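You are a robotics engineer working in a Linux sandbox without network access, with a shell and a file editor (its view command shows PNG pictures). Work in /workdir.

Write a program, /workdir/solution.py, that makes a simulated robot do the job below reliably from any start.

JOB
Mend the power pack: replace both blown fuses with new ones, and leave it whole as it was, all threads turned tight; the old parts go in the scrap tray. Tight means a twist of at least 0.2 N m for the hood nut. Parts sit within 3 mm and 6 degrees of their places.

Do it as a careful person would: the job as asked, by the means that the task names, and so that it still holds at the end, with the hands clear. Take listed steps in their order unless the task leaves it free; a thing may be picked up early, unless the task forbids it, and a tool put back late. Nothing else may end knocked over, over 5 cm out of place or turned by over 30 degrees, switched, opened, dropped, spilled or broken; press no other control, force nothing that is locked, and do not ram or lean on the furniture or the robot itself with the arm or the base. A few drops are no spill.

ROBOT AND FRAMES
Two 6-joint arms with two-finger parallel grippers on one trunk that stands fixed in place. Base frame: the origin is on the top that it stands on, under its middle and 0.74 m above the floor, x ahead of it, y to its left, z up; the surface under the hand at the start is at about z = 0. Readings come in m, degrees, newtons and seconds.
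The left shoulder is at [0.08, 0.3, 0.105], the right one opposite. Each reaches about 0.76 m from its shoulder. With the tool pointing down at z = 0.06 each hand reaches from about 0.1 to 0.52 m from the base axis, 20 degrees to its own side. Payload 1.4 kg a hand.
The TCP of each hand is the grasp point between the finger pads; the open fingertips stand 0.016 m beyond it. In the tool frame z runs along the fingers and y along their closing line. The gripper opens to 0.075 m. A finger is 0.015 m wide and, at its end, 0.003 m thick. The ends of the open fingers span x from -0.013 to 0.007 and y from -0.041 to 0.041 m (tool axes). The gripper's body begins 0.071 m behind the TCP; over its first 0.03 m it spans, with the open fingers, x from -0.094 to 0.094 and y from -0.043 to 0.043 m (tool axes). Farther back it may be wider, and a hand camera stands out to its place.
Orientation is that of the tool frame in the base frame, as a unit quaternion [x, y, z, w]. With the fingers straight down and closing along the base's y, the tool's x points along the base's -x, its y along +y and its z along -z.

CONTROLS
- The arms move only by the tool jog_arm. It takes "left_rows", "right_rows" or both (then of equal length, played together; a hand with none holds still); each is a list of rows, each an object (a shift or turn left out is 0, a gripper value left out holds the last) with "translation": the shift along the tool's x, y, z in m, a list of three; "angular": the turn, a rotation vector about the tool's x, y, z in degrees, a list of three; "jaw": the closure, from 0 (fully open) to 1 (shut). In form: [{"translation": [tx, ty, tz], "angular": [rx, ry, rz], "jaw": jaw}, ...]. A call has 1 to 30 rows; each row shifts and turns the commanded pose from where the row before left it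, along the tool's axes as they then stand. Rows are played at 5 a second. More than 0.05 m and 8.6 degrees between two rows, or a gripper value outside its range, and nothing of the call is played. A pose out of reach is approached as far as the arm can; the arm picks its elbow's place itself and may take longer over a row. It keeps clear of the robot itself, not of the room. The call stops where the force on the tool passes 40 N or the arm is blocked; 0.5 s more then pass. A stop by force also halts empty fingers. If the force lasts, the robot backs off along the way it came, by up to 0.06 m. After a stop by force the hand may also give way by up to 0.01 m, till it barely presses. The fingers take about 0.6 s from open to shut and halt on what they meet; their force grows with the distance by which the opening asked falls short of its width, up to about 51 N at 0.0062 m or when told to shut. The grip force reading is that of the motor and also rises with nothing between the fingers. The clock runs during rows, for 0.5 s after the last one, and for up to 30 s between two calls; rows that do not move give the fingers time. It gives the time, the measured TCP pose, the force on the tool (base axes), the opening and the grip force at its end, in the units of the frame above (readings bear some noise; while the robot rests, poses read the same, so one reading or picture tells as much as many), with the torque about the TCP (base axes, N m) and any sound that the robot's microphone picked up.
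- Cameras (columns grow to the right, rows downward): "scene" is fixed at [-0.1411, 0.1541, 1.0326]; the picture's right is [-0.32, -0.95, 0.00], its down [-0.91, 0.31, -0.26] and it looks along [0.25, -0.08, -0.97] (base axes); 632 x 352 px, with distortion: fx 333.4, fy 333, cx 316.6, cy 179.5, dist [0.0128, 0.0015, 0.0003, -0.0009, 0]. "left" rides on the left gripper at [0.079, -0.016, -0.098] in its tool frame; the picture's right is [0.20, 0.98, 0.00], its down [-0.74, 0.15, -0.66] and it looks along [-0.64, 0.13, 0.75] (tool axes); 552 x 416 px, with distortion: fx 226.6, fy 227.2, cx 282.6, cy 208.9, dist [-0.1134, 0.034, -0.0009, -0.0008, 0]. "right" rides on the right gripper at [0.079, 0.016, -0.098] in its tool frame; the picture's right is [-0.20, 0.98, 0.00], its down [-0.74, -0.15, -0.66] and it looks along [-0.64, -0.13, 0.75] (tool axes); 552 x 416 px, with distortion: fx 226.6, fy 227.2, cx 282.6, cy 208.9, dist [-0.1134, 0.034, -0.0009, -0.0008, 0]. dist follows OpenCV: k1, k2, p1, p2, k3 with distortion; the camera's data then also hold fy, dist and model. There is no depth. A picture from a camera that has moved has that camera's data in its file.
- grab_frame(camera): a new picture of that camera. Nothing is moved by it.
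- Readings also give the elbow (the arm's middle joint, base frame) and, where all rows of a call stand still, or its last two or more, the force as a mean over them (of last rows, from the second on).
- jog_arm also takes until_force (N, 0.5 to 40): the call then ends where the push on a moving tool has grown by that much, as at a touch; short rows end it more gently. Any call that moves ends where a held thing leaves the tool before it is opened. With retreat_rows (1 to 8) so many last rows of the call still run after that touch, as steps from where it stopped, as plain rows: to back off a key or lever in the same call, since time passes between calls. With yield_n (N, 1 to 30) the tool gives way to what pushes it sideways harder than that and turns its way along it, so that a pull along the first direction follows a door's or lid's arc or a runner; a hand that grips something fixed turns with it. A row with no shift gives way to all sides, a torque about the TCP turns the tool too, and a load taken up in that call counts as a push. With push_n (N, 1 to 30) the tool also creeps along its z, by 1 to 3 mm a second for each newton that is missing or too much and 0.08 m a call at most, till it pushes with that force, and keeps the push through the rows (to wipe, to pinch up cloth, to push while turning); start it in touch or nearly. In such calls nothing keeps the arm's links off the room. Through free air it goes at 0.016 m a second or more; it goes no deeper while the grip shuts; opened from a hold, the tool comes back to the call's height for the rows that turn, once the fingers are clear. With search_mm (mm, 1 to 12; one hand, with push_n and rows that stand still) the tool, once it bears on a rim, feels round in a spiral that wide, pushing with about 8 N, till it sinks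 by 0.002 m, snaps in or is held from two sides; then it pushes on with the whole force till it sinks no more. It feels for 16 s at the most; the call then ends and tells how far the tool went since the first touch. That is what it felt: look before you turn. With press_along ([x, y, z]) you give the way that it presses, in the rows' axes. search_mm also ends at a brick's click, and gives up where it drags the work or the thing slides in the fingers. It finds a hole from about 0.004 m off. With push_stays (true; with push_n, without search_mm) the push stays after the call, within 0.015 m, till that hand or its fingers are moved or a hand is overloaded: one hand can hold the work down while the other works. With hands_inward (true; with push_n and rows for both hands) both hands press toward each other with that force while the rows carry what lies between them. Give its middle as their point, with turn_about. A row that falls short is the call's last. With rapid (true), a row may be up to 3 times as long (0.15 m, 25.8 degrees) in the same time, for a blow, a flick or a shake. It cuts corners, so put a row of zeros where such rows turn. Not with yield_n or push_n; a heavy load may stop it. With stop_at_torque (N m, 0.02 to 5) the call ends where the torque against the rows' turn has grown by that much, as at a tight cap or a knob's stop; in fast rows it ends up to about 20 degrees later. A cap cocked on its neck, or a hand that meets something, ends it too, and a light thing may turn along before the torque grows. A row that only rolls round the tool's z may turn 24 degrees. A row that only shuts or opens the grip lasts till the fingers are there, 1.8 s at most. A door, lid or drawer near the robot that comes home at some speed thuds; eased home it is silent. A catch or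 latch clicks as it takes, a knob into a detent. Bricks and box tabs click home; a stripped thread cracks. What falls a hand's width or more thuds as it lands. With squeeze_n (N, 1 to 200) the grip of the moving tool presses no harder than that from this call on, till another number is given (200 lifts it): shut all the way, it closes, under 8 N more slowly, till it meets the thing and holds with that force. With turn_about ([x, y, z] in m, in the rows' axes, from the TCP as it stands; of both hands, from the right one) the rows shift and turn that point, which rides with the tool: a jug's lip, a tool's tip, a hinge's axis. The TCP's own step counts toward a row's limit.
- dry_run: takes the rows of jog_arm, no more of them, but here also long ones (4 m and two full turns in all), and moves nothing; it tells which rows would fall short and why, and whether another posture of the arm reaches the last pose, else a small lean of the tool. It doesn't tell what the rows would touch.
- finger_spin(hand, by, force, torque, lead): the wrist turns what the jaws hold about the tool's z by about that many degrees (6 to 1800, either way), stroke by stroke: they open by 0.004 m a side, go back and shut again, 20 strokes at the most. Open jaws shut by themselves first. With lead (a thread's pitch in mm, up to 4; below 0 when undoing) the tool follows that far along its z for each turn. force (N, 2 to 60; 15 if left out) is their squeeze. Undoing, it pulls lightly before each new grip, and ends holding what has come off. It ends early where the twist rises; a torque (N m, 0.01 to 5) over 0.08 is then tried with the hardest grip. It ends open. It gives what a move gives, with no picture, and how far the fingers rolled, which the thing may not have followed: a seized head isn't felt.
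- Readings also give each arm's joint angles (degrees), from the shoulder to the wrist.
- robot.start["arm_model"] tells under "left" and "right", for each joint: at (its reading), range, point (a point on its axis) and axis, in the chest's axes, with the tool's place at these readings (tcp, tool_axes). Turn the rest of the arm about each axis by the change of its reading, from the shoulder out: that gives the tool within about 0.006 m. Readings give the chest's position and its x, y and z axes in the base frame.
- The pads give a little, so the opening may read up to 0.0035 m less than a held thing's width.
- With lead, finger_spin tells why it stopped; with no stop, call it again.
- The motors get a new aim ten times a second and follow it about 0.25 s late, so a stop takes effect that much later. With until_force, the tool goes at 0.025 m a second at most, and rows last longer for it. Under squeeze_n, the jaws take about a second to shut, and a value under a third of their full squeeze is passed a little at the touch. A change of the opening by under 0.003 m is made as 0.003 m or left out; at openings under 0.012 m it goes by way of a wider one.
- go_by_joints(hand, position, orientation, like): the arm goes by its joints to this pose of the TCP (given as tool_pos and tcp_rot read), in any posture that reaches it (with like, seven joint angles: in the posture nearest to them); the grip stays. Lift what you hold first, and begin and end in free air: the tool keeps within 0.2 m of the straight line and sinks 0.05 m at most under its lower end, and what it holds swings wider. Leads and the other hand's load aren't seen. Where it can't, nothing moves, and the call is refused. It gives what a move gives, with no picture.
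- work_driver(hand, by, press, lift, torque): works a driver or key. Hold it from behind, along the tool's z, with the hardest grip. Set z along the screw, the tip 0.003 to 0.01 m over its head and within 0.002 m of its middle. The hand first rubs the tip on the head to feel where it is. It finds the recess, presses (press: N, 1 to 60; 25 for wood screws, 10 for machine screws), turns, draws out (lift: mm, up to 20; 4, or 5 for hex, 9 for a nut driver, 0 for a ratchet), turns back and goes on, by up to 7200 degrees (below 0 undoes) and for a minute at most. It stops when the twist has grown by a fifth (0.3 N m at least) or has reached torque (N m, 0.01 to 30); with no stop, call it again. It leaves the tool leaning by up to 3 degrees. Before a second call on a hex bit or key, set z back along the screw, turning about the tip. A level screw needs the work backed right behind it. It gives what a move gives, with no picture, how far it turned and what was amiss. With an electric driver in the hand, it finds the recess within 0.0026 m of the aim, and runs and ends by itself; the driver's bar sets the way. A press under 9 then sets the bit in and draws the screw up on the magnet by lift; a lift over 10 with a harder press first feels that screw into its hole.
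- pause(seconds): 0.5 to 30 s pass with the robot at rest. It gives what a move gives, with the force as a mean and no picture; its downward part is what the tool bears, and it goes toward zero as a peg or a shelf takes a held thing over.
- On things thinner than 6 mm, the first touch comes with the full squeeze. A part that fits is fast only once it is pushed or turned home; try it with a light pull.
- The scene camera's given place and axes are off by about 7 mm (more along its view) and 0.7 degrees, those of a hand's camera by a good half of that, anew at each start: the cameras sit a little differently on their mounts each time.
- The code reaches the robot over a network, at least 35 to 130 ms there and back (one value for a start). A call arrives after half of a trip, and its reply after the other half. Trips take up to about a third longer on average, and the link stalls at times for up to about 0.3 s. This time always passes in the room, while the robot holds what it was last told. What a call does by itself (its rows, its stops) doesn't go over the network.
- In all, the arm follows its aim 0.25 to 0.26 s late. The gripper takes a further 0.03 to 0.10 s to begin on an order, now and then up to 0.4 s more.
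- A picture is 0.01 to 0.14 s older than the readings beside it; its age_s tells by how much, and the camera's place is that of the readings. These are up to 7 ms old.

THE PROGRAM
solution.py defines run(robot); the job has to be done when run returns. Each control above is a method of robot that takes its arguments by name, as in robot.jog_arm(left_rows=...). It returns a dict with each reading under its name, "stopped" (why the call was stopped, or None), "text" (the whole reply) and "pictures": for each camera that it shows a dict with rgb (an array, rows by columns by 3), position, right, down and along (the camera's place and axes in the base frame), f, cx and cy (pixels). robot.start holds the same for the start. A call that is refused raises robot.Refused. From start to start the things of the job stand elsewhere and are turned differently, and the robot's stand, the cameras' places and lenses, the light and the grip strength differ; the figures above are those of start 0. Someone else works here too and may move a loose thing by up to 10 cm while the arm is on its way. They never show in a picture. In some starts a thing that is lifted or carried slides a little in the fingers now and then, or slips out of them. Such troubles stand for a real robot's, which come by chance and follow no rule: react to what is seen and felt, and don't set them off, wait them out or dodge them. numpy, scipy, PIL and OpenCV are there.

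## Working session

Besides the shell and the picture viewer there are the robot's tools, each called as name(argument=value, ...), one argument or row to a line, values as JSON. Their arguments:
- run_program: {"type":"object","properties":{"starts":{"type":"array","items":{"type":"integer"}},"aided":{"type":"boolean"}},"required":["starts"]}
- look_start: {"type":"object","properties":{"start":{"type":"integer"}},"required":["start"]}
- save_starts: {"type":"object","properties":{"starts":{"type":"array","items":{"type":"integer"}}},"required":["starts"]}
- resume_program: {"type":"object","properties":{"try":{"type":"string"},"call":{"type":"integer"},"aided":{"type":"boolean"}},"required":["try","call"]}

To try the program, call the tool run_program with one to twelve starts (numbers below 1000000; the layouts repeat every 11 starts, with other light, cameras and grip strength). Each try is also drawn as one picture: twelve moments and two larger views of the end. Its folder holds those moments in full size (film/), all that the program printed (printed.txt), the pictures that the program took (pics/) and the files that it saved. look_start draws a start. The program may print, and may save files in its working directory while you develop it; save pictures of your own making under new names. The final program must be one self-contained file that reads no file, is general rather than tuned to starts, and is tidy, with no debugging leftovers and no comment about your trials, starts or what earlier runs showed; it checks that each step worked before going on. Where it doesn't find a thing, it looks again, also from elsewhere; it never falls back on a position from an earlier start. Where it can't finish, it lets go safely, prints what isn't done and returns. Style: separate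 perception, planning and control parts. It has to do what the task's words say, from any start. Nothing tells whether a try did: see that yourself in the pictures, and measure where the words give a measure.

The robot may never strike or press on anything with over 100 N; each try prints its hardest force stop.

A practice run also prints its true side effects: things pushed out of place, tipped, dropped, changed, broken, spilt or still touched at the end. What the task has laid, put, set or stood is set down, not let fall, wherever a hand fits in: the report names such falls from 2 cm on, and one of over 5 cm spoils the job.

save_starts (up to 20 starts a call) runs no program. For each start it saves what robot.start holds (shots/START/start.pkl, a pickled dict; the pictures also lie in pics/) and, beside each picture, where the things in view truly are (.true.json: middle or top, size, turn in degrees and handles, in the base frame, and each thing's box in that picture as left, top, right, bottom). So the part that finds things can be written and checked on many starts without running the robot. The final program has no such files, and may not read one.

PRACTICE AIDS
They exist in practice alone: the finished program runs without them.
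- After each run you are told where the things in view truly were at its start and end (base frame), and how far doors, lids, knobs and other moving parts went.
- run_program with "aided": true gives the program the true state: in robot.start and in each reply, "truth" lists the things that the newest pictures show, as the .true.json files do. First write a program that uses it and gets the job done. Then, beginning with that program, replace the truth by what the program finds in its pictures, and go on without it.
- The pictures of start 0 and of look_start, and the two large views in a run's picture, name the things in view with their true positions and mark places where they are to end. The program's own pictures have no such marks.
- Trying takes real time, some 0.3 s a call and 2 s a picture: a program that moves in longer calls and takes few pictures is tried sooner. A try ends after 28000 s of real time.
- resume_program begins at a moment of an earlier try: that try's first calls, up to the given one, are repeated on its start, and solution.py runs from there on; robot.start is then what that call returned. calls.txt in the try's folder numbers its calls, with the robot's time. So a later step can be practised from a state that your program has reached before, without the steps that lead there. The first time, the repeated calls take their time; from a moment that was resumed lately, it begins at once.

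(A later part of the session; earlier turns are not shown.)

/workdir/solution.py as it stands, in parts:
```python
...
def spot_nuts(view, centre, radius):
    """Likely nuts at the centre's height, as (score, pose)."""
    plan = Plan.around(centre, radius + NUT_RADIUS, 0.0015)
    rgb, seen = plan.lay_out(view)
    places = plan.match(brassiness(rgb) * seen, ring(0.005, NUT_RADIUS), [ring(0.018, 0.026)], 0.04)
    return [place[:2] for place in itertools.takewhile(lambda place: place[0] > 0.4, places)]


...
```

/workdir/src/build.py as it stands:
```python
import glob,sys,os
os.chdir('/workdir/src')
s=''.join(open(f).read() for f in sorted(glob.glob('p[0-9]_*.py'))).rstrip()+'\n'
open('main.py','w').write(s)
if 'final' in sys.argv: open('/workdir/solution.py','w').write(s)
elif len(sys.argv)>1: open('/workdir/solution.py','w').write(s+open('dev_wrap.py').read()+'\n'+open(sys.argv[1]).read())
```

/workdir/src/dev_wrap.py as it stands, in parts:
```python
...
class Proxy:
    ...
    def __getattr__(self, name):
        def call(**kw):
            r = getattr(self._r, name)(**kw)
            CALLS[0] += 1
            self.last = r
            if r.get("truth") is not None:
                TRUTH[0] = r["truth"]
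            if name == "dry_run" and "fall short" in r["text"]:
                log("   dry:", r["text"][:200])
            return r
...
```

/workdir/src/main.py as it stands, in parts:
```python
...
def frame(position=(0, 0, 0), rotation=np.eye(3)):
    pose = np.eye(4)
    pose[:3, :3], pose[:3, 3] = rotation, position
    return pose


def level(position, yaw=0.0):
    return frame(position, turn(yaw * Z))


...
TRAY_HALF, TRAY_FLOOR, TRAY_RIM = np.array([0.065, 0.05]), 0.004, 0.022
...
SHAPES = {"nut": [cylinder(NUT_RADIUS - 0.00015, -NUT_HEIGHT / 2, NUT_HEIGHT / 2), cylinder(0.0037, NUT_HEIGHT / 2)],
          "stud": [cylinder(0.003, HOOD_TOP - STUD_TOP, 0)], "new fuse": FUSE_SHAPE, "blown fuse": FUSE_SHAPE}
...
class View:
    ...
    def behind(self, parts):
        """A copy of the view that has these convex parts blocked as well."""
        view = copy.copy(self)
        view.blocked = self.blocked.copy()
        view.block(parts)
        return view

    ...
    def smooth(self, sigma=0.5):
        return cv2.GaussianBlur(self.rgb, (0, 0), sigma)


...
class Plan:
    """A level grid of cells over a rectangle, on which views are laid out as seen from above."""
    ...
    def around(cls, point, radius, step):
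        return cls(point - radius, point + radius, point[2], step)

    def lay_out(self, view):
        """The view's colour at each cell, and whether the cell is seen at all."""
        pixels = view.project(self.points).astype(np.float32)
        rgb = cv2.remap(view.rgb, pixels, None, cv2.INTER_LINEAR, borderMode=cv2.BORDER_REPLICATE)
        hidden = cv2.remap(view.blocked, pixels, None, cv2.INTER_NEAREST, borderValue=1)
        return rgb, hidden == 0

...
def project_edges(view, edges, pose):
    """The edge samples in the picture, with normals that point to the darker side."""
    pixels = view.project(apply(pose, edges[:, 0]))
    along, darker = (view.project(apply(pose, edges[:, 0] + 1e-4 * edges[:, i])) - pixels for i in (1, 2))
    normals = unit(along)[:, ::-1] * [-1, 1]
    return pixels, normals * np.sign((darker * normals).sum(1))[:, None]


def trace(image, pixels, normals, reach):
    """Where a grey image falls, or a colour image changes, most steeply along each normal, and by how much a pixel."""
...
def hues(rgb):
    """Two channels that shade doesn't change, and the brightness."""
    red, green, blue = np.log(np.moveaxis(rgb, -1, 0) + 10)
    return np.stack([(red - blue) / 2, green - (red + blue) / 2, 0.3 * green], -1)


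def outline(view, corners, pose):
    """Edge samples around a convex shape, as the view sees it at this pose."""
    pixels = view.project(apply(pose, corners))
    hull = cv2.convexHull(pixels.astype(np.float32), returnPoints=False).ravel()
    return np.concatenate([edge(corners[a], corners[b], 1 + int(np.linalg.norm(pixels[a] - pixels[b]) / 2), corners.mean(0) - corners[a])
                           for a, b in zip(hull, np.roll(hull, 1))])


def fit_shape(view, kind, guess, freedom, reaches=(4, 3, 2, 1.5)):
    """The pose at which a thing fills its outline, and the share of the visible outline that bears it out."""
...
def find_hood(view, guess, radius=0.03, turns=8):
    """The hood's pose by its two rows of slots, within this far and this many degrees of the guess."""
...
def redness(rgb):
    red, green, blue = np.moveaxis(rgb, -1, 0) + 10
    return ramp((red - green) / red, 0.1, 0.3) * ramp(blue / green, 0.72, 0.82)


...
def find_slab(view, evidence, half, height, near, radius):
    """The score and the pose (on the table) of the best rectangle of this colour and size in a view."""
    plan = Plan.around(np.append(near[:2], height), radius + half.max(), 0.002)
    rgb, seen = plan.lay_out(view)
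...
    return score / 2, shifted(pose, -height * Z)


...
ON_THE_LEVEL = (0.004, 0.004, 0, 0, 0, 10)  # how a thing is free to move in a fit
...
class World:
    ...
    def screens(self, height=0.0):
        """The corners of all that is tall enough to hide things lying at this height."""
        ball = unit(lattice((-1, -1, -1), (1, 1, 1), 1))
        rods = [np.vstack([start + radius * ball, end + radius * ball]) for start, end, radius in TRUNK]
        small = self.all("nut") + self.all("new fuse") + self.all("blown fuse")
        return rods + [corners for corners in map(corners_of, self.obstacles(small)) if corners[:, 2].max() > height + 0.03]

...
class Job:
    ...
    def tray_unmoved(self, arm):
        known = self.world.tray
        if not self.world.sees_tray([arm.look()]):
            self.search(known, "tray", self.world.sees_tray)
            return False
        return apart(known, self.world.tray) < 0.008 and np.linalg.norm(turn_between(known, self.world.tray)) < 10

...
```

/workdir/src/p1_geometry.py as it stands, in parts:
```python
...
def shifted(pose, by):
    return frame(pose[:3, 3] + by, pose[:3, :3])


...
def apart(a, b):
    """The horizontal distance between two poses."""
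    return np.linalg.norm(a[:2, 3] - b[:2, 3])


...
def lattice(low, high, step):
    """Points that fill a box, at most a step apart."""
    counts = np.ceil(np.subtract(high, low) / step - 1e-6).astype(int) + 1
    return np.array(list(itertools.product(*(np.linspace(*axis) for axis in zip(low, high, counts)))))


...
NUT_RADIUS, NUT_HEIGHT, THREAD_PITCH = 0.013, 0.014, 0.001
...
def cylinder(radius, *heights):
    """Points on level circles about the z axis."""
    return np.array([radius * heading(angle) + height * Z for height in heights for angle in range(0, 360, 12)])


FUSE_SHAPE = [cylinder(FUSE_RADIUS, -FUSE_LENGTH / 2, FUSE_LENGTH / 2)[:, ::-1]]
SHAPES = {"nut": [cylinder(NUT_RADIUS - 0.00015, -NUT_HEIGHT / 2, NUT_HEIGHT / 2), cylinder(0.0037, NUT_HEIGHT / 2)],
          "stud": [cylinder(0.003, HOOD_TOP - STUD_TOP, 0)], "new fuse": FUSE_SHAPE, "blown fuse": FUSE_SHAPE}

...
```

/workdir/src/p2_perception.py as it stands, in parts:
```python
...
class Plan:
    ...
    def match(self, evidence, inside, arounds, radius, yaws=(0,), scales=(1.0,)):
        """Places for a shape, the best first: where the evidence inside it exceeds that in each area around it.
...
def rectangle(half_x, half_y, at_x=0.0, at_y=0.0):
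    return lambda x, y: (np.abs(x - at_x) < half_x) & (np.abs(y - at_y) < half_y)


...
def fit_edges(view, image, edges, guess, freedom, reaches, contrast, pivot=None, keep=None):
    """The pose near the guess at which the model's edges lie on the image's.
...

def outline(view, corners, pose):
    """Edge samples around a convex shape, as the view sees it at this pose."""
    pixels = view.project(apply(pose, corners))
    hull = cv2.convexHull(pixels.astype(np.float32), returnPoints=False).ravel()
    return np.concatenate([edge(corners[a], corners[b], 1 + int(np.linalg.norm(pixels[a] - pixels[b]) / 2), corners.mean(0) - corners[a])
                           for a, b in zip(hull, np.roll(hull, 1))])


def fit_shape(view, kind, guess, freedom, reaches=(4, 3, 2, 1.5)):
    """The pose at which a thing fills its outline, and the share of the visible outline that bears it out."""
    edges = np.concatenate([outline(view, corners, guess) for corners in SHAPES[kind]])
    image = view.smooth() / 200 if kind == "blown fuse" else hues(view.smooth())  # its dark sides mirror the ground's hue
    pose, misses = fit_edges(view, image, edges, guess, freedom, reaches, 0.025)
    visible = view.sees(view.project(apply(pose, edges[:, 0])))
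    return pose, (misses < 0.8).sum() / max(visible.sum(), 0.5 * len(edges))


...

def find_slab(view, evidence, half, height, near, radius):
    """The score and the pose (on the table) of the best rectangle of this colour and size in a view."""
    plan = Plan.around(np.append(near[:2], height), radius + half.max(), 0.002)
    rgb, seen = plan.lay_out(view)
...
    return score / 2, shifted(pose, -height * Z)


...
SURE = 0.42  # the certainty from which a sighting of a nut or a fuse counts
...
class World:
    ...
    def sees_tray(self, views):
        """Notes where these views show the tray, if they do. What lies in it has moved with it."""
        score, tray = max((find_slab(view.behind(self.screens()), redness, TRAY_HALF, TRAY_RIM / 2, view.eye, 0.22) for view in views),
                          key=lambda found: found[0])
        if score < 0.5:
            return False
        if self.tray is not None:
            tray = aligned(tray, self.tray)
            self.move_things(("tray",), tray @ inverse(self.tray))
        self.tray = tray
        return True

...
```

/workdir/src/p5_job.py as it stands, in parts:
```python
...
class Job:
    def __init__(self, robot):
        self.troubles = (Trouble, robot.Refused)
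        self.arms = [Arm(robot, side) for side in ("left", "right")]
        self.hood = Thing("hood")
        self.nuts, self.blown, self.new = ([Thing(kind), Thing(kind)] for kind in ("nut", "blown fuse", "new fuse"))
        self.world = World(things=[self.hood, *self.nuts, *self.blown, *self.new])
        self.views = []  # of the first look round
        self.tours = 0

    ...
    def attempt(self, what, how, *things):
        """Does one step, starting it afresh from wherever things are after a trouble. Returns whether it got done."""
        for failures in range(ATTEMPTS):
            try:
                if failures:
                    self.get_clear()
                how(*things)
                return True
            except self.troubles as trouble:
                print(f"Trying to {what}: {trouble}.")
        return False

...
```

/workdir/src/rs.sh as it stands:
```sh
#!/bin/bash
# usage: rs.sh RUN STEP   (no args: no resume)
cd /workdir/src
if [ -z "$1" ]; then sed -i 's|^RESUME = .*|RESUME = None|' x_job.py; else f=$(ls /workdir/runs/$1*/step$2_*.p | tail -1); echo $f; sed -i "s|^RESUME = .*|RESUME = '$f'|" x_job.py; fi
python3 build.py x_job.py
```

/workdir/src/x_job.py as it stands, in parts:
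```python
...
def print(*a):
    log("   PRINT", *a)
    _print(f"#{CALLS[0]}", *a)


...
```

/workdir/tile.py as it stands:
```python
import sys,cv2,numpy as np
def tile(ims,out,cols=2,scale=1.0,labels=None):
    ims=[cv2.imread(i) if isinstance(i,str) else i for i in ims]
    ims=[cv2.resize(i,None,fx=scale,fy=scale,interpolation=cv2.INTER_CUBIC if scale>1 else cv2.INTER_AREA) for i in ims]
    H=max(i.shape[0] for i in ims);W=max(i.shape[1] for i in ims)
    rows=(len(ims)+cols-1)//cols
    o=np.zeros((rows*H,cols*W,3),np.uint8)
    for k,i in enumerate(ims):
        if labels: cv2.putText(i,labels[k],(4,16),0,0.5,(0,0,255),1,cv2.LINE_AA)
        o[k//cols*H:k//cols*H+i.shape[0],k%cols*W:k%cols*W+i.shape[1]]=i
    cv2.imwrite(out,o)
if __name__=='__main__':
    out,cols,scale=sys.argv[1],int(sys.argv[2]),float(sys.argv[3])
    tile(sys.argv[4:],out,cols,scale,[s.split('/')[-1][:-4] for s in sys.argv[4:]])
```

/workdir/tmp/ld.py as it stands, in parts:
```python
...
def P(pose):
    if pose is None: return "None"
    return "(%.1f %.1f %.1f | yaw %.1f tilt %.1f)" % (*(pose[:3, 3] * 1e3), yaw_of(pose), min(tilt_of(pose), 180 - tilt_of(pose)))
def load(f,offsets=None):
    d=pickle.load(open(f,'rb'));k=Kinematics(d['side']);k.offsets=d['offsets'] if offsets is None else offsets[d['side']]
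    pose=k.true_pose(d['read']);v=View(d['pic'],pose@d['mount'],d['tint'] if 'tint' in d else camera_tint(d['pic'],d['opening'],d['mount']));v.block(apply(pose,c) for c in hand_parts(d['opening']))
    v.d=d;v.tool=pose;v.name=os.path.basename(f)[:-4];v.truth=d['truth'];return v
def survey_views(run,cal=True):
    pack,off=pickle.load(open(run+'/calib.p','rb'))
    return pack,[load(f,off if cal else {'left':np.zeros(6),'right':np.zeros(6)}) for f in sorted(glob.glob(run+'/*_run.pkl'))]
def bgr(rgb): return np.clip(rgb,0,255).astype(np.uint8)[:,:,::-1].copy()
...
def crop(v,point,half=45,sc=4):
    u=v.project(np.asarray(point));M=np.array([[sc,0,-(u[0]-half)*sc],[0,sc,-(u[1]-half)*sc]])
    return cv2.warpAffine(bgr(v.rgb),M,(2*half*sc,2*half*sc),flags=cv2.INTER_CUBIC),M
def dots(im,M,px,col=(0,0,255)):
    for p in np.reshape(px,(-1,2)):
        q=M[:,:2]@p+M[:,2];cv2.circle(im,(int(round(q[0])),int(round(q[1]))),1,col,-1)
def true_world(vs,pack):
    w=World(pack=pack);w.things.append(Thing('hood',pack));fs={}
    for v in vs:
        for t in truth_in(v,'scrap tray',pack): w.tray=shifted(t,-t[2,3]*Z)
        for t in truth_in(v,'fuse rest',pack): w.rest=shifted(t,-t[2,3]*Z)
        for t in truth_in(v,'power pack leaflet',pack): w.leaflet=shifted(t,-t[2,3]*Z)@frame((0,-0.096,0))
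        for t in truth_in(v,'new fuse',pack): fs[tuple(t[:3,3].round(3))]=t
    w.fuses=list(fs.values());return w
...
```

```bash
cd /workdir/runs/038_start6; sed -n '/^#268/,/^#320/p' log.txt | grep -v "settle<" | cut -c1-150 | head -70
```

```text
#268 r press<touch<pick_up 4 (101.2 67.2 21.6 y140 t9.9) lag 0.2 0.3 -13.2 / -0.1 Fz 1.4 Tz 0.0 w23.9 g0 stopped in row 3 (right hand): the force on t
   touch -> 6.2 0.01s
#269 r grip<take_hold<pick_up 1 (101.2 67.0 21.6 y140 t10.0) lag 0.0 0.2 0.0 / -0.0 Fz -0.3 Tz -0.01 w8.5 g51  
   look 270_r_take_hold
   best_fit new fuse moved [1.5 0.  0. ] 0.68
   slide_of_held -> 1.5 0.13s
#271 r press<move<back_off 4 (104.1 73.0 60.5 y140 t10.0) lag 1.6 -0.7 0.5 / 0.1 Fz -2.1 Tz -0.01 w8.5 g51  
#273 r go<try_to_go<hover 15 (107.0 -90.6 109.1 y88 t8.4) lag 1.0 0.6 -0.8 / -0.2 Fz 0.6 Tz 0.04 w8.5 g51  
   look 274_r_look_at_pack
   find_board -> (134.8 -59.8 0.5 | yaw -91.8 tilt 0.1) 0.03s
   best_fit new fuse moved [ 0.2 -0.  -0. ] 0.60
   slide_of_held -> 0.2 0.15s
#275 r press<move<insert_fuse 3 (105.8 -86.6 90.0 y88 t8.9) lag -0.1 -0.8 -1.3 / 0.2 Fz 2.0 Tz 0.05 w8.5 g51  
   look 277_r_look_at_pack
   find_board -> (134.7 -59.6 0.8 | yaw -91.9 tilt 0.1) 0.02s
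   best_fit new fuse moved [ 0.3 -0.   0. ] 0.54
   slide_of_held -> 0.3 0.12s
#278 r press<move<insert_fuse 1 (105.6 -87.0 89.3 y88 t8.9) lag 0.2 0.1 -0.1 / 0.1 Fz -2.6 Tz 0.04 w8.5 g51  
#279 r press<push_in<insert_fuse 4 (106.6 -86.2 82.6 y88 t8.9) lag -0.8 -0.6 -2.5 / 0.1 Fz 0.9 Tz 0.0 w8.5 g51  
#280 r press<push_in<insert_fuse 1 (106.2 -87.0 82.9 y88 t8.7) lag -0.4 0.1 -0.4 / 0.1 Fz -1.0 Tz -0.01 w8.5 g52  
#281 r press<push_in<insert_fuse 5 (105.6 -92.4 83.0 y88 t10.0) lag 0.0 -6.5 -1.7 / -0.0 Fz 0.9 Tz -0.01 w8.5 g51  
#282 r press<push_in<insert_fuse 3 (105.5 -90.7 79.7 y88 t1.5) lag 0.1 -5.1 -2.3 / -0.0 Fz 1.8 Tz 0.12 w8.5 g51  
#283 r press<push_in<insert_fuse 7 (104.5 -89.6 74.3 y88 t1.5) lag 1.2 -1.8 -21.2 / -0.0 Fz 17.1 Tz 0.04 w8.5 g51  snap
#284 r press<push_in<insert_fuse 3 (104.7 -89.4 75.2 y88 t0.3) lag 1.1 1.7 -1.9 / -0.1 Fz 0.5 Tz 0.06 w8.5 g51  
   push_in -> True 0.02s
#285 r release<insert_fuse<fit_fuse 1 (104.9 -89.2 73.5 y88 t0.2) lag 0.9 1.4 -0.1 / -0.1 Fz 0.1 Tz 0.0 w20.5 g0  
#286 r press<move<back_off 3 (104.6 -89.6 95.7 y88 t0.4) lag 0.3 0.4 2.7 / -0.2 Fz -0.4 Tz 0.03 w20.5 g0  
   look 287_r_look_at_pack
   find_board -> (133.7 -60.3 0.9 | yaw -91.5 tilt 0.3) 0.03s
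   TRUTH hood[285, -373, 36]-179.0/0 orangerelay[169, -90, 67]-90.0/0 newfuse[0, 200, 5]114.0/0 newfuse[107, -89, 61]90.0/8 hoodnut[258, 324, 7]-46.0/
===== 9 fit the second new fuse call 287
#289 r go<withdraw<try_to_go 15 (252.8 -350.5 160.5 y-15 t0.2) lag 0.4 -1.3 -0.5 / -0.2 Fz -1.1 Tz 0.02 w20.5 g0  
   dry: left hand would fall short: row 18, 19 (row 18: the arm would meet the robot's body; short by 0.015 m and 3.0 degrees; no clear posture reache
   dry: left hand would fall short: row 23, 24 (row 23: the arm would meet the robot's body; short by 0.013 m and 2.0 degrees; no clear posture reache
   dry: left hand would fall short: row 16, 17 (row 16: the arm would meet the robot's body; short by 0.017 m and 6.0 degrees; no clear posture reache
   dry: left hand would fall short: row 19, 20 (row 19: the arm would meet the robot's body; short by 0.014 m and 3.0 degrees; no clear posture reache
   dry: left hand would fall short: row 19 (row 19: the arm would meet the robot's body; short by 0.023 m and 0.0 degrees; no clear posture reaches th
   dry: left hand would fall short: row 18 (row 18: the arm would meet the robot's body; short by 0.021 m and 0.0 degrees; no clear posture reaches th
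   dry: left hand would fall short: row 22 (row 22: the arm would meet the robot's body; short by 0.021 m and 0.0 degrees; no clear posture reaches th
   dry: left hand would fall short: row 21 (row 21: the arm would meet the robot's body; short by 0.019 m and 0.0 degrees; no clear posture reaches th
   dry: left hand would fall short: row 18, 19 (row 18: the arm would meet the robot's body; short by 0.013 m and 3.0 degrees; no clear posture reache
   dry: left hand would fall short: row 22, 23 (row 22: the arm would meet the robot's body; short by 0.008 m and 1.0 degrees; no clear posture reache
   dry: left hand would fall short: row 16, 17 (row 16: the arm would meet the robot's body; short by 0.013 m and 5.0 degrees; no clear posture reache
   dry: left hand would fall short: row 18, 19 (row 18: the arm would meet the robot's body; short by 0.008 m and 2.0 degrees; no clear posture reache
   dry: right hand would fall short: row 19, 20 (row 19: the arm would meet the robot's body; short by 0.019 m and 4.0 degrees; no clear posture reach
   dry: right hand would fall short: row 17, 18 (row 17: the arm would meet the robot's body; short by 0.023 m and 4.0 degrees; no clear posture reach
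   dry: right hand would fall short: row 17, 18 (row 17: the arm would meet the robot's body; short by 0.021 m and 4.0 degrees; no clear posture reach
   dry: right hand would fall short: row 17, 18 (row 17: the arm would meet the robot's body; short by 0.019 m and 4.0 degrees; no clear posture reach
   dry: right hand would fall short: row 16, 17, 18, 19 (row 16: the arm would meet the other arm; short by 0.01 m and 2.0 degrees; no clear posture r
   dry: right hand would fall short: row 18 (row 18: the arm would meet the robot's body; short by 0.038 m and 3.0 degrees; no clear posture reaches t
   dry: right hand would fall short: row 18 (row 18: the arm would meet the robot's body; short by 0.042 m and 4.0 degrees; no clear posture reaches t
   dry: right hand would fall short: row 18 (row 18: the arm would meet the robot's body; short by 0.043 m and 4.0 degrees; no clear posture reaches t
   dry: right hand would fall short: row 17, 18 (row 17: the arm would meet the robot's body; short by 0.054 m and 4.0 degrees; no clear posture reach
   dry: right hand would fall short: row 26, 27, 28 (row 26: the arm would meet the robot's body; short by 0.011 m and 1.0 degrees; no clear posture r
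   dry: right hand would fall short: row 27, 28, 29 (row 27: the arm would meet the robot's body; short by 0.009 m and 1.0 degrees; no clear posture r
   dry: right hand would fall short: row 16, 17 (row 16: the arm would meet the robot's body; short by 0.01 m and 1.0 degrees; no clear posture reache
   dry: left hand would fall short: row 17, 18 (row 17: the arm would meet the robot's body; short by 0.017 m and 5.0 degrees; no clear posture reache
   dry: left hand would fall short: row 16, 17 (row 16: the arm would meet the robot's body; short by 0.018 m and 5.0 degrees; no clear posture reache
   dry: left hand would fall short: row 19, 20 (row 19: the arm would meet the robot's body; short by 0.017 m and 4.0 degrees; no clear posture reache
   dry: left hand would fall short: row 25, 26 (row 25: the arm would meet the robot's body; short by 0.014 m and 3.0 degrees; no clear posture reache
   dry: right hand would fall short: row 16, 17, 18 (row 16: the arm would meet the other arm; short by 0.056 m and 4.0 degrees; no clear posture reac
   dry: right hand would fall short: row 27, 28 (row 27: the arm would meet the robot's body; short by 0.006 m and 0.0 degrees; no clear posture reach
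   dry: right hand would fall short: row 27, 28 (row 27: the arm would meet the robot's body; short by 0.005 m and 0.0 degrees; no clear posture reach
   dry: right hand would fall short: row 28, 29 (row 28: the arm would meet the robot's body; short by 0.006 m and 0.0 degrees; no clear posture reach
   dry: right hand would fall short: row 17 (row 17: the arm would meet the robot's body; short by 0.055 m and 3.0 degrees; another posture of the arm
#324 r go<try_to_go<approach 28 (8.7 169.9 57.0 y118 t31.1) lag 0.9 -0.0 0.5 / 0.2 Fz -1.3 Tz 0.07 w17.5 g0  
   approach -> ('right', Grasp(width=0.01, gap=0.004, yaw=180, lean=30, roll=-10)) 3.10s
   look 325_r_close_in
   sees new fuse False table (7.3 200.2 5.0 | yaw -67.9 tilt 0.0)
#326 r press<move<back_off 4 (10.8 151.7 89.7 y118 t31.3) lag -0.3 -2.3 1.5 / -0.2 Fz 0.1 Tz 0.02 w17.5 g0  
```

```bash
cd /workdir/src; sed -i 's|log("   dry:", r\["text"\]\[:200\])|log("   dry:", r["text"][:110])|' dev_wrap.py; ./rs.sh
```

```text
(no output)
```

run_program(
  starts=[4,7],
  aided=true,
)

```text
start 4: the program ran to its end; ended at 108 s after 78 calls; force stops 0; side effects: none; picture: runs/039_start4/film.png
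truly, at the start (base frame, m): power pack hood middle [0.135, -0.06, 0.082], turned -90.0 degrees; new fuse middle [0.218, 0.065, 0.005], turned -172.0 degrees; new fuse middle [0.039, -0.117, 0.005], turned -156.0 degrees; hood nut middle [0.135, 0.012, 0.097], turned -90.0 degrees; hood nut middle [0.135, -0.132, 0.097], turned -90.0 degrees; scrap tray top [0.19, 0.155, 0.004], turned -90.0 degrees; scrap tray middle [0.19, 0.155, 0.011], turned -90.0 degrees; nail brush middle [0.46, 0.62, 0.137], turned -10.0 degrees; power pack leaflet middle [0.411, -0.056, 0.133], turned -98.0 degrees; fuse rest middle [0.065, 0.145, 0.011], turned -90.0 degrees; safety goggles middle [0.3, 0.66, 0.157], turned -75.0 degrees; cross screwdriver middle [0.62, 0.64, 0.135], turned -70.0 degrees; power pack chassis middle [0.135, -0.06, 0.051], turned -90.0 degrees
truly, at the end (base frame, m): power pack hood middle [0.135, -0.06, 0.082], turned -90.0 degrees; new fuse middle [0.218, 0.065, 0.005], turned -172.0 degrees; new fuse middle [0.039, -0.117, 0.005], turned -156.0 degrees; hood nut middle [0.135, 0.012, 0.097], turned -90.0 degrees; hood nut middle [0.135, -0.132, 0.097], turned -90.0 degrees; power pack chassis middle [0.135, -0.06, 0.051], turned -90.0 degrees; fuse rest middle [0.065, 0.145, 0.011], turned -90.0 degrees; scrap tray middle [0.19, 0.155, 0.011], turned -90.0 degrees; power pack leaflet middle [0.411, -0.056, 0.133], turned -98.0 degrees
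#61 Trying to take the first nut off: the nut isn't on its stud.
#67 Trying to take the first nut off: the nut sits on the pack.
#72 Trying to take the first nut off: the nut isn't on its stud.
#78 Trying to take the first nut off: the nut sits on the pack.
#78 FAILED 3 take the first nut off

start 7: the program ran to its end; ended at 419 s after 270 calls; force stops 0; side effects: pp blown0 is still touched; picture: runs/039_start7/film.png
truly, at the start (base frame, m): power pack hood middle [0.135, -0.06, 0.082], turned -90.0 degrees; new fuse middle [0.255, -0.035, 0.005], turned 23.0 degrees; new fuse middle [0.092, 0.106, 0.005], turned 86.0 degrees; hood nut middle [0.135, 0.012, 0.097], turned -90.0 degrees; hood nut middle [0.135, -0.132, 0.097], turned -90.0 degrees; scrap tray top [0.19, 0.155, 0.004], turned -90.0 degrees; power pack leaflet middle [0.428, -0.133, 0.133], turned -81.0 degrees; scrap tray middle [0.19, 0.155, 0.011], turned -90.0 degrees; power pack chassis middle [0.135, -0.06, 0.051], turned -90.0 degrees; nail brush middle [0.46, 0.62, 0.137], turned -10.0 degrees; safety goggles middle [0.3, 0.66, 0.157], turned -75.0 degrees; fuse rest middle [0.056, 0.157, 0.011], turned -88.0 degrees; cross screwdriver middle [0.62, 0.64, 0.135], turned -70.0 degrees
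truly, at the end (base frame, m): power pack hood middle [0.226, -0.416, 0.036], turned 90.0 degrees; orange relay middle [0.169, -0.09, 0.067], turned -90.0 degrees; new fuse middle [0.255, -0.035, 0.005], turned 23.0 degrees; new fuse middle [0.092, 0.106, 0.005], turned 86.0 degrees; hood nut middle [0.289, 0.315, 0.007], turned 8.0 degrees; hood nut middle [0.248, -0.219, 0.007], turned -15.0 degrees; blown fuse middle [0.165, 0.173, 0.06], turned 0.0 degrees; blown fuse middle [0.107, -0.089, 0.061], turned -90.0 degrees; scrap tray top [0.19, 0.155, 0.004], turned -90.0 degrees; scrap tray middle [0.19, 0.155, 0.011], turned -90.0 degrees; fuse rest middle [0.056, 0.157, 0.011], turned -88.0 degrees; power pack chassis middle [0.135, -0.06, 0.051], turned -90.0 degrees; power pack leaflet middle [0.428, -0.133, 0.133], turned -81.0 degrees
#225 Trying to put the first blown fuse in the tray: the blown fuse doesn't get into the tray.
#240 Trying to put the first blown fuse in the tray: the blown fuse doesn't get into the tray.
#255 Trying to put the first blown fuse in the tray: the blown fuse doesn't get into the tray.
#270 Trying to put the first blown fuse in the tray: the blown fuse doesn't get into the tray.
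#270 FAILED 6 put the first blown fuse in the tray
```

```bash
cd /workdir/runs; sed -n '/===== 3/,/PRINT/p' 039_start4/log.txt | cut -c1-150; sed -n '/===== 6/,/PRINT/p' 039_start7/log.txt | grep -v "settle<" | cut -c1-150 | tail -14; cd ../tmp; cat > t28.py <<'E'
from ld import *
ims=[]
v=load(glob.glob('/workdir/runs/039_start4/061*.pkl')[0])
pk=find_hood(v,level((0.135,-0.06,0),-90));g=pk@frame((-0.072,0,0.097))
pose,sh=fit_shape(v,'nut',g,ON_THE_LEVEL);print(P(g),P(pose),sh)
im,M=crop(v,g[:3,3],48,5)
e=np.concatenate([outline(v,c,pose) for c in SHAPES['nut']]);px,nr=project_edges(v,e,pose)
f,st=trace(hues(v.smooth()),px,nr,1.5);dots(im,M,px,(0,255,0));dots(im,M,f,(255,0,255));ims.append(im)
v=load(sorted(glob.glob('/workdir/runs/039_start7/*tray_unmoved.pkl'))[0])
ims.append(cv2.resize(bgr(v.rgb),(637,480)))
for n in sorted(glob.glob('/workdir/runs/039_start7/*tray_unmoved.pkl'))[:4]:
    v=load(n);s,t=find_slab(v,redness,TRAY_HALF,TRAY_RIM/2,v.eye,0.22);print(v.name,s,P(t))
cv2.imwrite('a.png',np.hstack(ims))
E
python3 t28.py
```

```text
===== 3 take the first nut off call 58
#60 l go<try_to_go<hover 9 (138.2 9.7 135.5 y-75 t0.4) lag -1.3 0.7 -1.5 / -0.3 Fz 1.9 Tz 0.03 w39.8 g0  
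   look 061_l_look_at_pack
   find_hood -> (132.7 -61.2 -0.2 | yaw -91.8 tilt 0.3) 0.48s
   fit_shape nut moved [-0.7 -1.3 -0. ] 0.36
   PRINT Trying to take the first nut off: the nut isn't on its stud.
#213 l press<pull<pull_fuse 6 (97.9 -27.9 98.5 y-91 t0.3) lag 1.2 0.1 2.7 / 0.3 Fz -0.4 Tz 0.0 w8.7 g56  pop
#215 l go<try_to_go<set_down 16 (183.0 177.7 71.5 y-93 t0.3) lag -0.3 3.6 -1.9 / -0.0 Fz 1.1 Tz 0.0 w8.7 g57  
   look 216_l_tray_unmoved
   sees_tray -> True 0.22s
#218 l go<try_to_go<set_down 12 (155.3 178.0 68.3 y-3 t0.1) lag -0.8 -0.5 1.3 / 0.3 Fz 0.0 Tz -0.01 w8.7 g56  
   look 219_l_tray_unmoved
   sees_tray -> True 0.21s
#221 l go<try_to_go<set_down 4 (167.6 134.4 69.4 y-30 t0.2) lag 0.8 -2.4 0.2 / -0.3 Fz -0.2 Tz 0.05 w8.7 g58  
   look 222_l_tray_unmoved
   sees_tray -> True 0.22s
#224 l go<try_to_go<set_down 5 (153.7 176.7 69.4 y3 t0.3) lag -0.2 -0.2 0.3 / 0.1 Fz -0.9 Tz -0.02 w8.7 g57  
   look 225_l_tray_unmoved
   sees_tray -> True 0.20s
   PRINT Trying to put the first blown fuse in the tray: the blown fuse doesn't get into the tray.
(135.5 10.9 96.8 | yaw -91.8 tilt 0.3) (134.3 11.7 96.8 | yaw -62.1 tilt 0.3) 0.3627450980392157
216_l_tray_unmoved 0.6014716 (178.8 176.2 0.0 | yaw 177.0 tilt 0.0)
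219_l_tray_unmoved 0.54393065 (192.5 128.9 0.0 | yaw 177.0 tilt 0.0)
222_l_tray_unmoved 0.62034774 (177.7 177.7 0.0 | yaw 3.0 tilt 0.0)
225_l_tray_unmoved 0.56765646 (179.9 132.7 0.0 | yaw 174.0 tilt 0.0)
```

View /workdir/tmp/a.png

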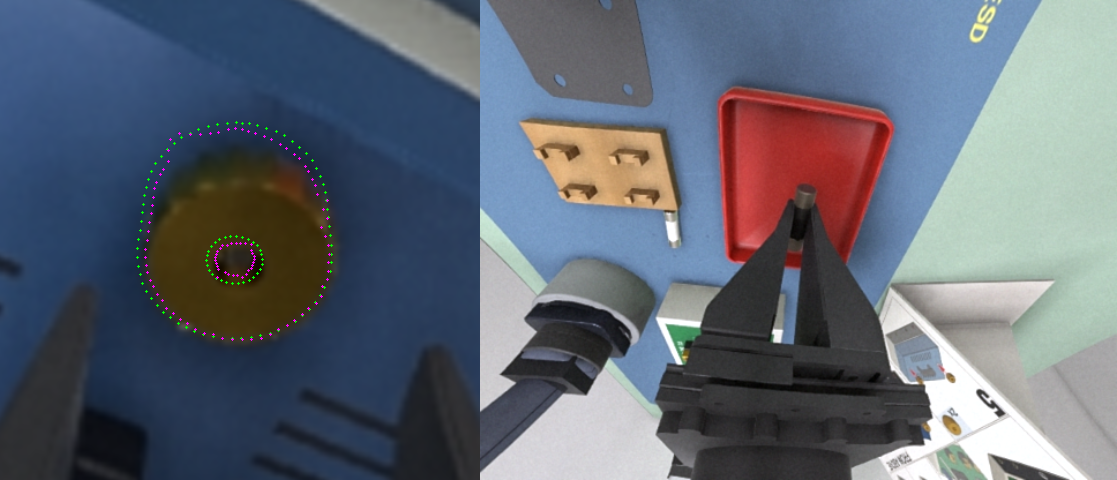

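```bash
cd /workdir/runs; for r in 037_start6 038_start6 039_start4 039_start7; do echo $r $(ls -l --time-style=full-iso $r/*.p* | awk '{print $7}' | sort | sed -n '1p;$p' | cut -c1-8) $(ls $r/*.pkl | wc -l); done; head -5 039_start7/calls.txt; sed -n '70,76p' 039_start7/calls.txt | cut -c1-150; cd ../tmp; cat > t29.py <<'E'
from ld import *
import main
class In(pickle.Unpickler):
    def persistent_load(self,key): return None if key=='robot' else getattr(main,key)
def state(f): return In(open(glob.glob('/workdir/runs/'+f)[0],'rb')).load()[0]
if __name__=='__main__':
    job=state('039_start7/step6*');w=job.world;ims=[]
    for n in sorted(glob.glob('/workdir/runs/039_start7/*tray_unmoved.pkl'))[:2]:
        v=load(n).behind(w.screens());plan=Plan.around(np.array([0.19,0.155,0.011]),0.12,0.001);rgb,seen=plan.lay_out(v)
        ims+=[bgr(rgb*(0.4+0.6*seen[...,None])),np.dstack([(redness(rgb)*255).astype(np.uint8)]*3)]
    print(P(w.tray));tile(ims,'a.png',4,1)
E
python3 t29.py
```

```text
037_start6 00:00:00 09:34:42 61
038_start6 00:00:00 10:00:44 95
039_start4 00:00:00 10:08:28 20
039_start7 00:00:00 10:21:52 43
1 1.2 s jog_arm
2 2.7 s jog_arm
3 4.8 s jog_arm
4 6.0 s jog_arm
5 7.2 s jog_arm
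70 110.2 s jog_arm
71 113.5 s jog_arm
72 114.4 s jog_arm
73 117.6 s jog_arm
74 118.4 s jog_arm
75 119.9 s jog_arm
76 123.1 s jog_armTraceback (most recent call last):
  File "/workdir/tmp/t29.py", line 7, in <module>
    job=state('039_start7/step6*');w=job.world;ims=[]
  File "/workdir/tmp/t29.py", line 5, in state
    def state(f): return In(open(glob.glob('/workdir/runs/'+f)[0],'rb')).load()[0]
                         ~~~~~~~~~~~~~~~~~~~~~~~~~~~~~~~~~~~~~~~~~~~~~~~~~~~~^^
AttributeError: Can't get attribute 'Refused' on <module '__main__' from '/workdir/tmp/t29.py'>
```

View /workdir/tmp/a.png

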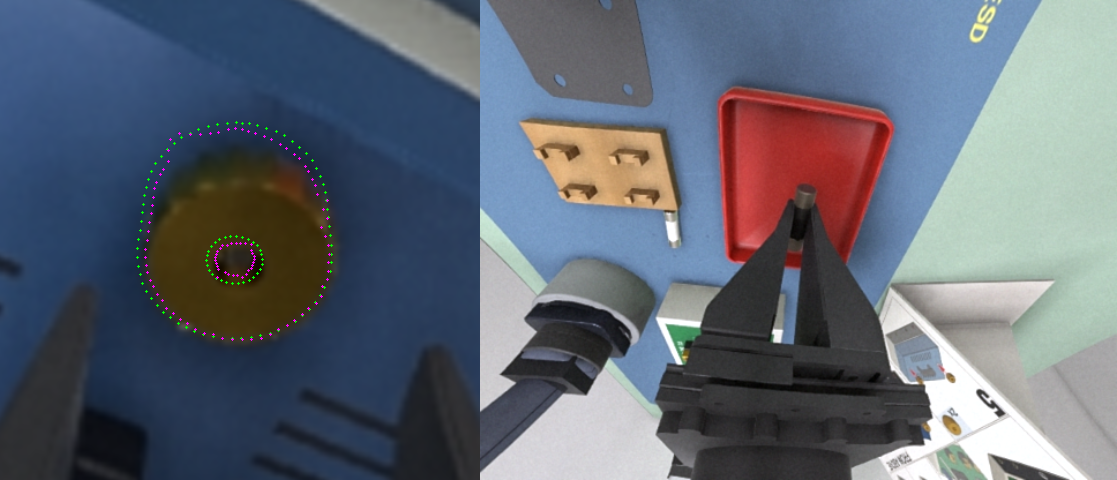

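```bash
cd /workdir/runs; ls 039_start7/pics | wc -l; ls -l --time-style=full-iso 039_start7/ 039_start4 | grep -v "pkl\|\.p$" | awk '{print $7,$9}' | cut -c1-8,19-50| tr '\n' ' '; ls -l --time-style=full-iso 039_start7/pics | awk '{print $7,$9}' | sed -n '2,3p;20,21p;$p'; cd ../tmp; sed -i 's/^class In(/class Refused(Exception): pass\nclass In(/' t29.py; python3 t29.py
```

```text
92
    00:00:00 calls.txt 10:08:39 film 00:00:00 film.png 10:08:28 log.txt 10:08:28 pics 10:08:28 printed.txt 10:03:47 solution.py       00:00:00 calls.txt 10:22:33 film 00:00:00 film.png 10:21:53 log.txt 10:21:52 pics 10:21:53 printed.txt 10:03:46 solution.py 00:00:00.000000000 000_left.json
00:00:00.000000000 000_left.png
00:00:00.000000000 033_right.json
00:00:00.000000000 033_right.png
00:00:00.000000000 307_left.png
(181.3 157.1 0.0 | yaw 87.0 tilt 0.0)
```

View /workdir/tmp/a.png

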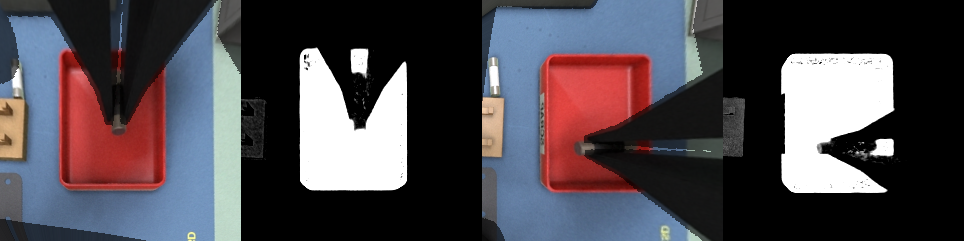

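```bash
cd /workdir/runs; for r in 037_start6 038_start6 029_start11 029_start15 029_start21; do ls -l --time-style=full-iso $r/solution.py $r/printed.txt | awk '{printf "%s ", substr($7,1,8)}'; tail -1 $r/calls.txt; done; cd ../tmp; cat > t30.py <<'E'
from ld import *
ims=[]
for s in range(11,22):
    r=f'/workdir/runs/029_start{s}';pack,vs=survey_views(r)
    v=vs[-2];pk=find_hood(v,pack)
    if pk is None: continue
    g=min((pk@frame((x,0,0.097)) for x in (-0.072,0.072)),key=lambda g:np.linalg.norm(g[:3,3]-v.eye))
    im,M=crop(v,g[:3,3],30,4);ims.append(im)
for f,c in (('037_start6/12*set_down',(0.2595,0.321)),('037_start6/19*set_down',(0.2594,-0.22)),('039_start7/1[01]*set_down',(0.287,0.317)),('039_start7/1[6-9]*set_down',(0.245,-0.219))):
    v=load(sorted(glob.glob(f'/workdir/runs/{f}*'))[0]);s=spot_nuts(v,np.array([*c,0.007]),0.04)
    if s: print(round(float(s[0][0]),2),fit_shape(v,'nut',s[0][1],ON_THE_LEVEL)[1]);ims.append(crop(v,s[0][1][:3,3],30,4)[0])
tile(ims,'a.png',5,1)
E
python3 t30.py
```

```text
09:34:42 09:19:43 394 586.6 s grab_frame
10:00:52 09:39:03 678 940.2 s jog_arm
08:20:42 08:20:41 83 79.5 s jog_arm
08:20:21 08:20:21 74 84.2 s jog_arm
08:20:04 08:20:04 66 71.0 s jog_arm
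0.95 0.42
0.94 0.46Traceback (most recent call last):
  File "/workdir/tmp/t30.py", line 10, in <module>
    v=load(sorted(glob.glob(f'/workdir/runs/{f}*'))[0]);s=spot_nuts(v,np.array([*c,0.007]),0.04)
           ~~~~~~~~~~~~~~~~~~~~~~~~~~~~~~~~~~~~~~~~^^^
IndexError: list index out of range
```

View /workdir/tmp/a.png

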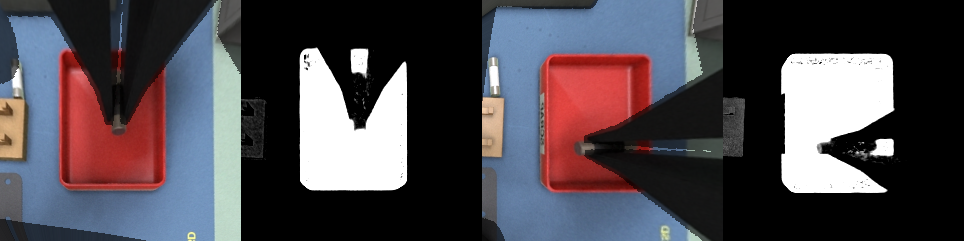

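```bash
cd /workdir/tmp; ls ../runs/039_start7/*set_down* | xargs -n1 basename | tr '\n' ' '; python3 - <<'E'
import glob
fs=sorted(glob.glob('/workdir/runs/039_start7/*set_down*'))
s=open('t30.py').read().replace("039_start7/1[01]*set_down","039_start7/"+fs[0].split('/')[-1][:3]).replace("039_start7/1[6-9]*set_down","039_start7/"+fs[1].split('/')[-1][:3])
open('t30.py','w').write(s)
E
python3 t30.py && echo ok
```

```text
120_l_set_down.pkl 182_r_set_down.pkl 197_r_set_down.pkl 0.95 0.42
0.94 0.46
0.97 0.42
0.94 0.45
ok
```

View /workdir/tmp/a.png

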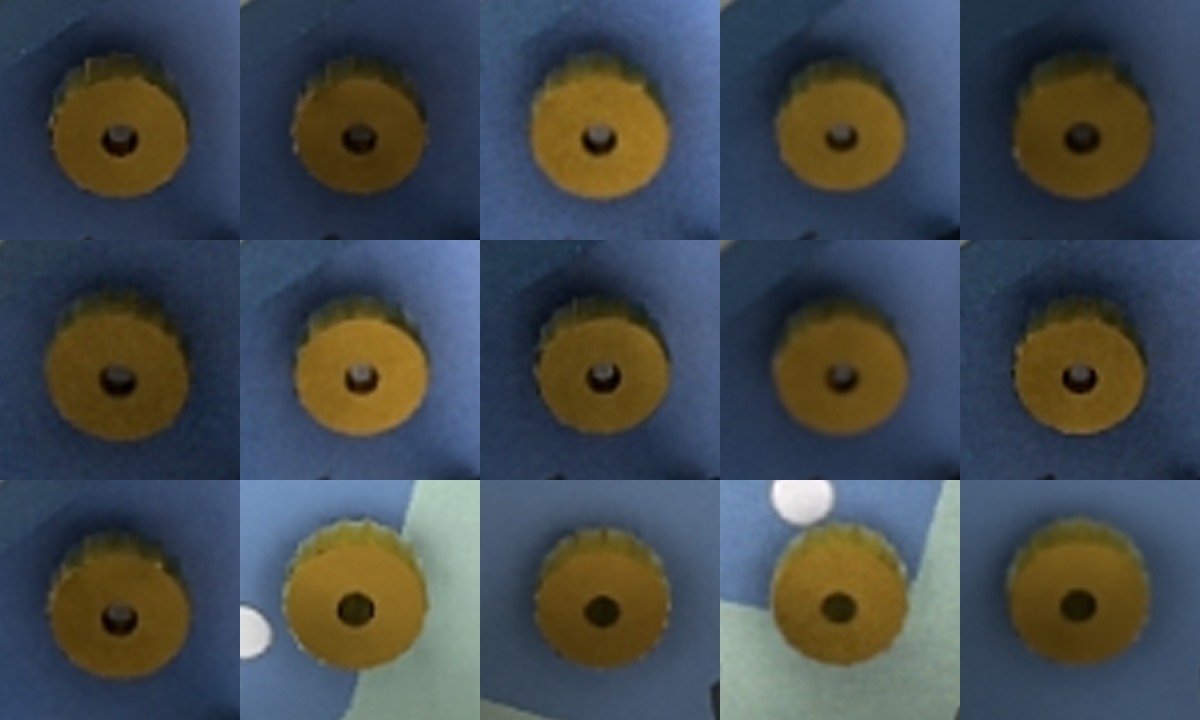

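```bash
cd /workdir/src && python3 - <<'E'
q=open('p2_perception.py').read()
q=q.replace('''    image = view.smooth() / 200 if kind == "blown fuse" else hues(view.smooth())  # its dark sides mirror the ground's hue
    pose, misses = fit_edges(view, image, edges, guess, freedom, reaches, 0.025)
''','''    pose, misses = fit_edges(view, edge_image(view, kind), edges, guess, freedom, reaches, 0.025)
''')
q=q.replace('''def outline(view''','''def edge_image(view, kind):
    """The channels in which a thing's outline shows best."""
    rgb = view.smooth()
    if kind == "nut":
        return (rgb[..., :1] - rgb[..., 2:]) / 200
    return rgb / 200 if kind == "blown fuse" else hues(rgb)  # a blown fuse's dark sides mirror the ground's hue


def outline(view''')
q=q.replace('''def find_slab(view, evidence, half, height, near, radius):
    """The score and the pose (on the table) of the best rectangle of this colour and size in a view."""
''','''def find_slab(view, evidence, half, height, near, radius, blur=0.0):
    """The score and the pose (on the table) of the best rectangle of this colour and size in a view."""
''')
q=q.replace('''    score, pose, _ = next(plan.match((2 * evidence(rgb) - 1) * seen, rectangle(*half), [rectangle(*half + 0.01)], 0.115, range(0, 180, 3)))
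    return score / 2, shifted(pose, -height * Z)
''','''
    def border(x, y):
        return rectangle(*half + blur + 0.01)(x, y) & ~rectangle(*half + blur)(x, y)

    score, pose, _ = next(plan.match((2 * evidence(rgb) - 1) * seen, rectangle(*half), [border], 0.115, range(0, 180, 3)))
    return score / 2, shifted(pose, -height * Z)


def find_tray(view):
    """The certainty and the pose of the scrap tray."""
    score, guess = find_slab(view, redness, TRAY_HALF, TRAY_RIM * 0.7, view.eye, 0.22, blur=0.005)
    pose, share = fit_shape(view, "tray", guess, ON_THE_LEVEL, reaches=(12, 8, 5, 3, 2)) if score > 0.4 else (guess, 0.0)
    return score * (1 + share) / 2, pose
''')
q=q.replace('''        score, tray = max((find_slab(view.behind(self.screens()), redness, TRAY_HALF, TRAY_RIM / 2, view.eye, 0.22) for view in views),
                          key=lambda found: found[0])
        if score < 0.5:
''','''        certainty, tray = max((find_tray(view.behind(self.screens())) for view in views), key=lambda found: found[0])
        if certainty < SURE:
''')
open('p2_perception.py','w').write(q)
s=open('p1_geometry.py').read()
s=s.replace('''SHAPES = {"nut": [cylinder(NUT_RADIUS - 0.00015, -NUT_HEIGHT / 2, NUT_HEIGHT / 2), cylinder(0.0037, NUT_HEIGHT / 2)],
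''','''TRAY_SHAPE = [np.vstack([corner + cylinder(0.008, 0, TRAY_RIM) for corner in lattice((*0.008 - TRAY_HALF, 0), (*TRAY_HALF - 0.008, 0), 1)])]
SHAPES = {"nut": [cylinder(0.0128, NUT_HEIGHT / 2), cylinder(0.0033, NUT_HEIGHT / 2)], "tray": TRAY_SHAPE,
''')
open('p1_geometry.py','w').write(s)
j=open('p5_job.py').read()
j=j.replace("        self.troubles = (Trouble, robot.Refused)\n","        self.robot = robot\n").replace("except self.troubles as","except (Trouble, self.robot.Refused) as")
open('p5_job.py','w').write(j)
E
python3 build.py; cd ../tmp; cat > t31.py <<'E'
from t29 import *
cases=[]
for s in range(11,22):
    r=f'/workdir/runs/029_start{s}';pack,vs=survey_views(r)
    for v in vs[-3:-1]:
        pk=find_hood(v,pack)
        if pk is not None: cases.append((v,min((pk@frame((x,0,0.097)) for x in (-0.072,0.072)),key=lambda g:np.linalg.norm(g[:3,3]-v.eye))))
v=load(glob.glob('/workdir/runs/039_start4/061*.pkl')[0]);cases.append((v,find_hood(v,level((0.135,-0.06,0),-90))@frame((-0.072,0,0.097))))
for r,h in ((0.0123,0.0031),(0.0126,0.0033),(0.0129,0.0035)):
    SHAPES['nut']=[cylinder(r,0.007),cylinder(h,0.007)]
    o=[fit_shape(v,'nut',g,ON_THE_LEVEL) for v,g in cases]
    d=np.array([(p[:3,3]-g[:3,3])*1e3 for (p,_),(v,g) in zip(o,cases)])
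    res=[]
    for (p,_),(v,g) in zip(o,cases):
        rr=[]
        for c in SHAPES['nut']:
            px,nr=project_edges(v,outline(v,c,p),p);f,st=trace(edge_image(v,'nut'),px,nr,1.5);rr.append(np.median(((f-px)*nr).sum(1)))
        res.append(rr)
    print(r,h,'share',np.percentile([x[1] for x in o],(0,50)).round(2),'d',d.mean(0).round(1),d.std(0).round(1),'inward px',np.mean(res,0).round(2))
w=state('039_start7/step6*').world
for n in sorted(glob.glob('/workdir/runs/039_start7/*tray_unmoved.pkl'))[:4]+sorted(glob.glob('/workdir/runs/037_start6/*tray_unmoved.pkl')):
    c,t=find_tray(load(n).behind(w.screens()));print(round(float(c),2),P(t))
for s in range(11,22):
    pack,vs=survey_views(f'/workdir/runs/029_start{s}');w=true_world(vs,pack);tr=w.tray
    f=sorted([find_tray(v.behind(w.screens())) for v in vs],key=lambda x:-x[0])
    print(s,round(float(f[0][0]),2),rel(f[0][1],tr),'false',max([round(float(c),2) for c,t in f if apart(t,tr)>0.02],default=0))
E
python3 t31.py
```

```text
0.0123 0.0031 share [0.42 0.86] d [-0.  -0.1 -0. ] [0.3 0.1 0. ] inward px [-0.38  0.18]
0.0126 0.0033 share [0.62 0.89] d [ 0.  -0.3 -0. ] [0.3 0.2 0. ] inward px [-0.05  0.53]
0.0129 0.0035 share [0.68 0.84] d [ 0.  -0.3 -0. ] [0.3 0.2 0. ] inward px [0.33 0.83]
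0.63 (181.5 156.6 0.0 | yaw 90.1 tilt 0.0)
0.59 (180.8 158.1 0.0 | yaw 89.7 tilt 0.0)
0.6 (183.8 157.1 0.0 | yaw 89.4 tilt 0.0)
0.59 (180.8 158.9 0.0 | yaw 89.9 tilt 0.0)
0.63 (192.1 153.3 0.0 | yaw 88.2 tilt 0.0)
0.6 (194.6 154.4 0.0 | yaw 88.4 tilt 0.0)
11 0.66 ( -9.9  -3.8   0.0   0.1) false 0.17
12 0.76 ( -5.3  -2.1   0.0   0.2) false 0.17
13 0.76 ( -0.7  -2.0   0.0   0.1) false 0.32
14 0.75 ( -5.3  -2.8   0.0   0.3) false 0.16
15 0.79 ( -6.1  -5.4   0.0   0.2) false 0.28
16 0.83 ( -5.4  -3.9   0.0  -0.0) false 0.18
17 0.69 ( -2.0   1.4   0.0  -0.2) false 0.26
18 0.85 ( -5.7  -4.6   0.0   0.1) false 0.42
19 0.71 ( -4.9  -7.9   0.0  -0.1) false 0.41
20 0.73 ( -2.8   1.9   0.0  -0.0) false 0.17
21 0.76 ( -7.5  -4.2   0.0   0.1) false 0.31
```

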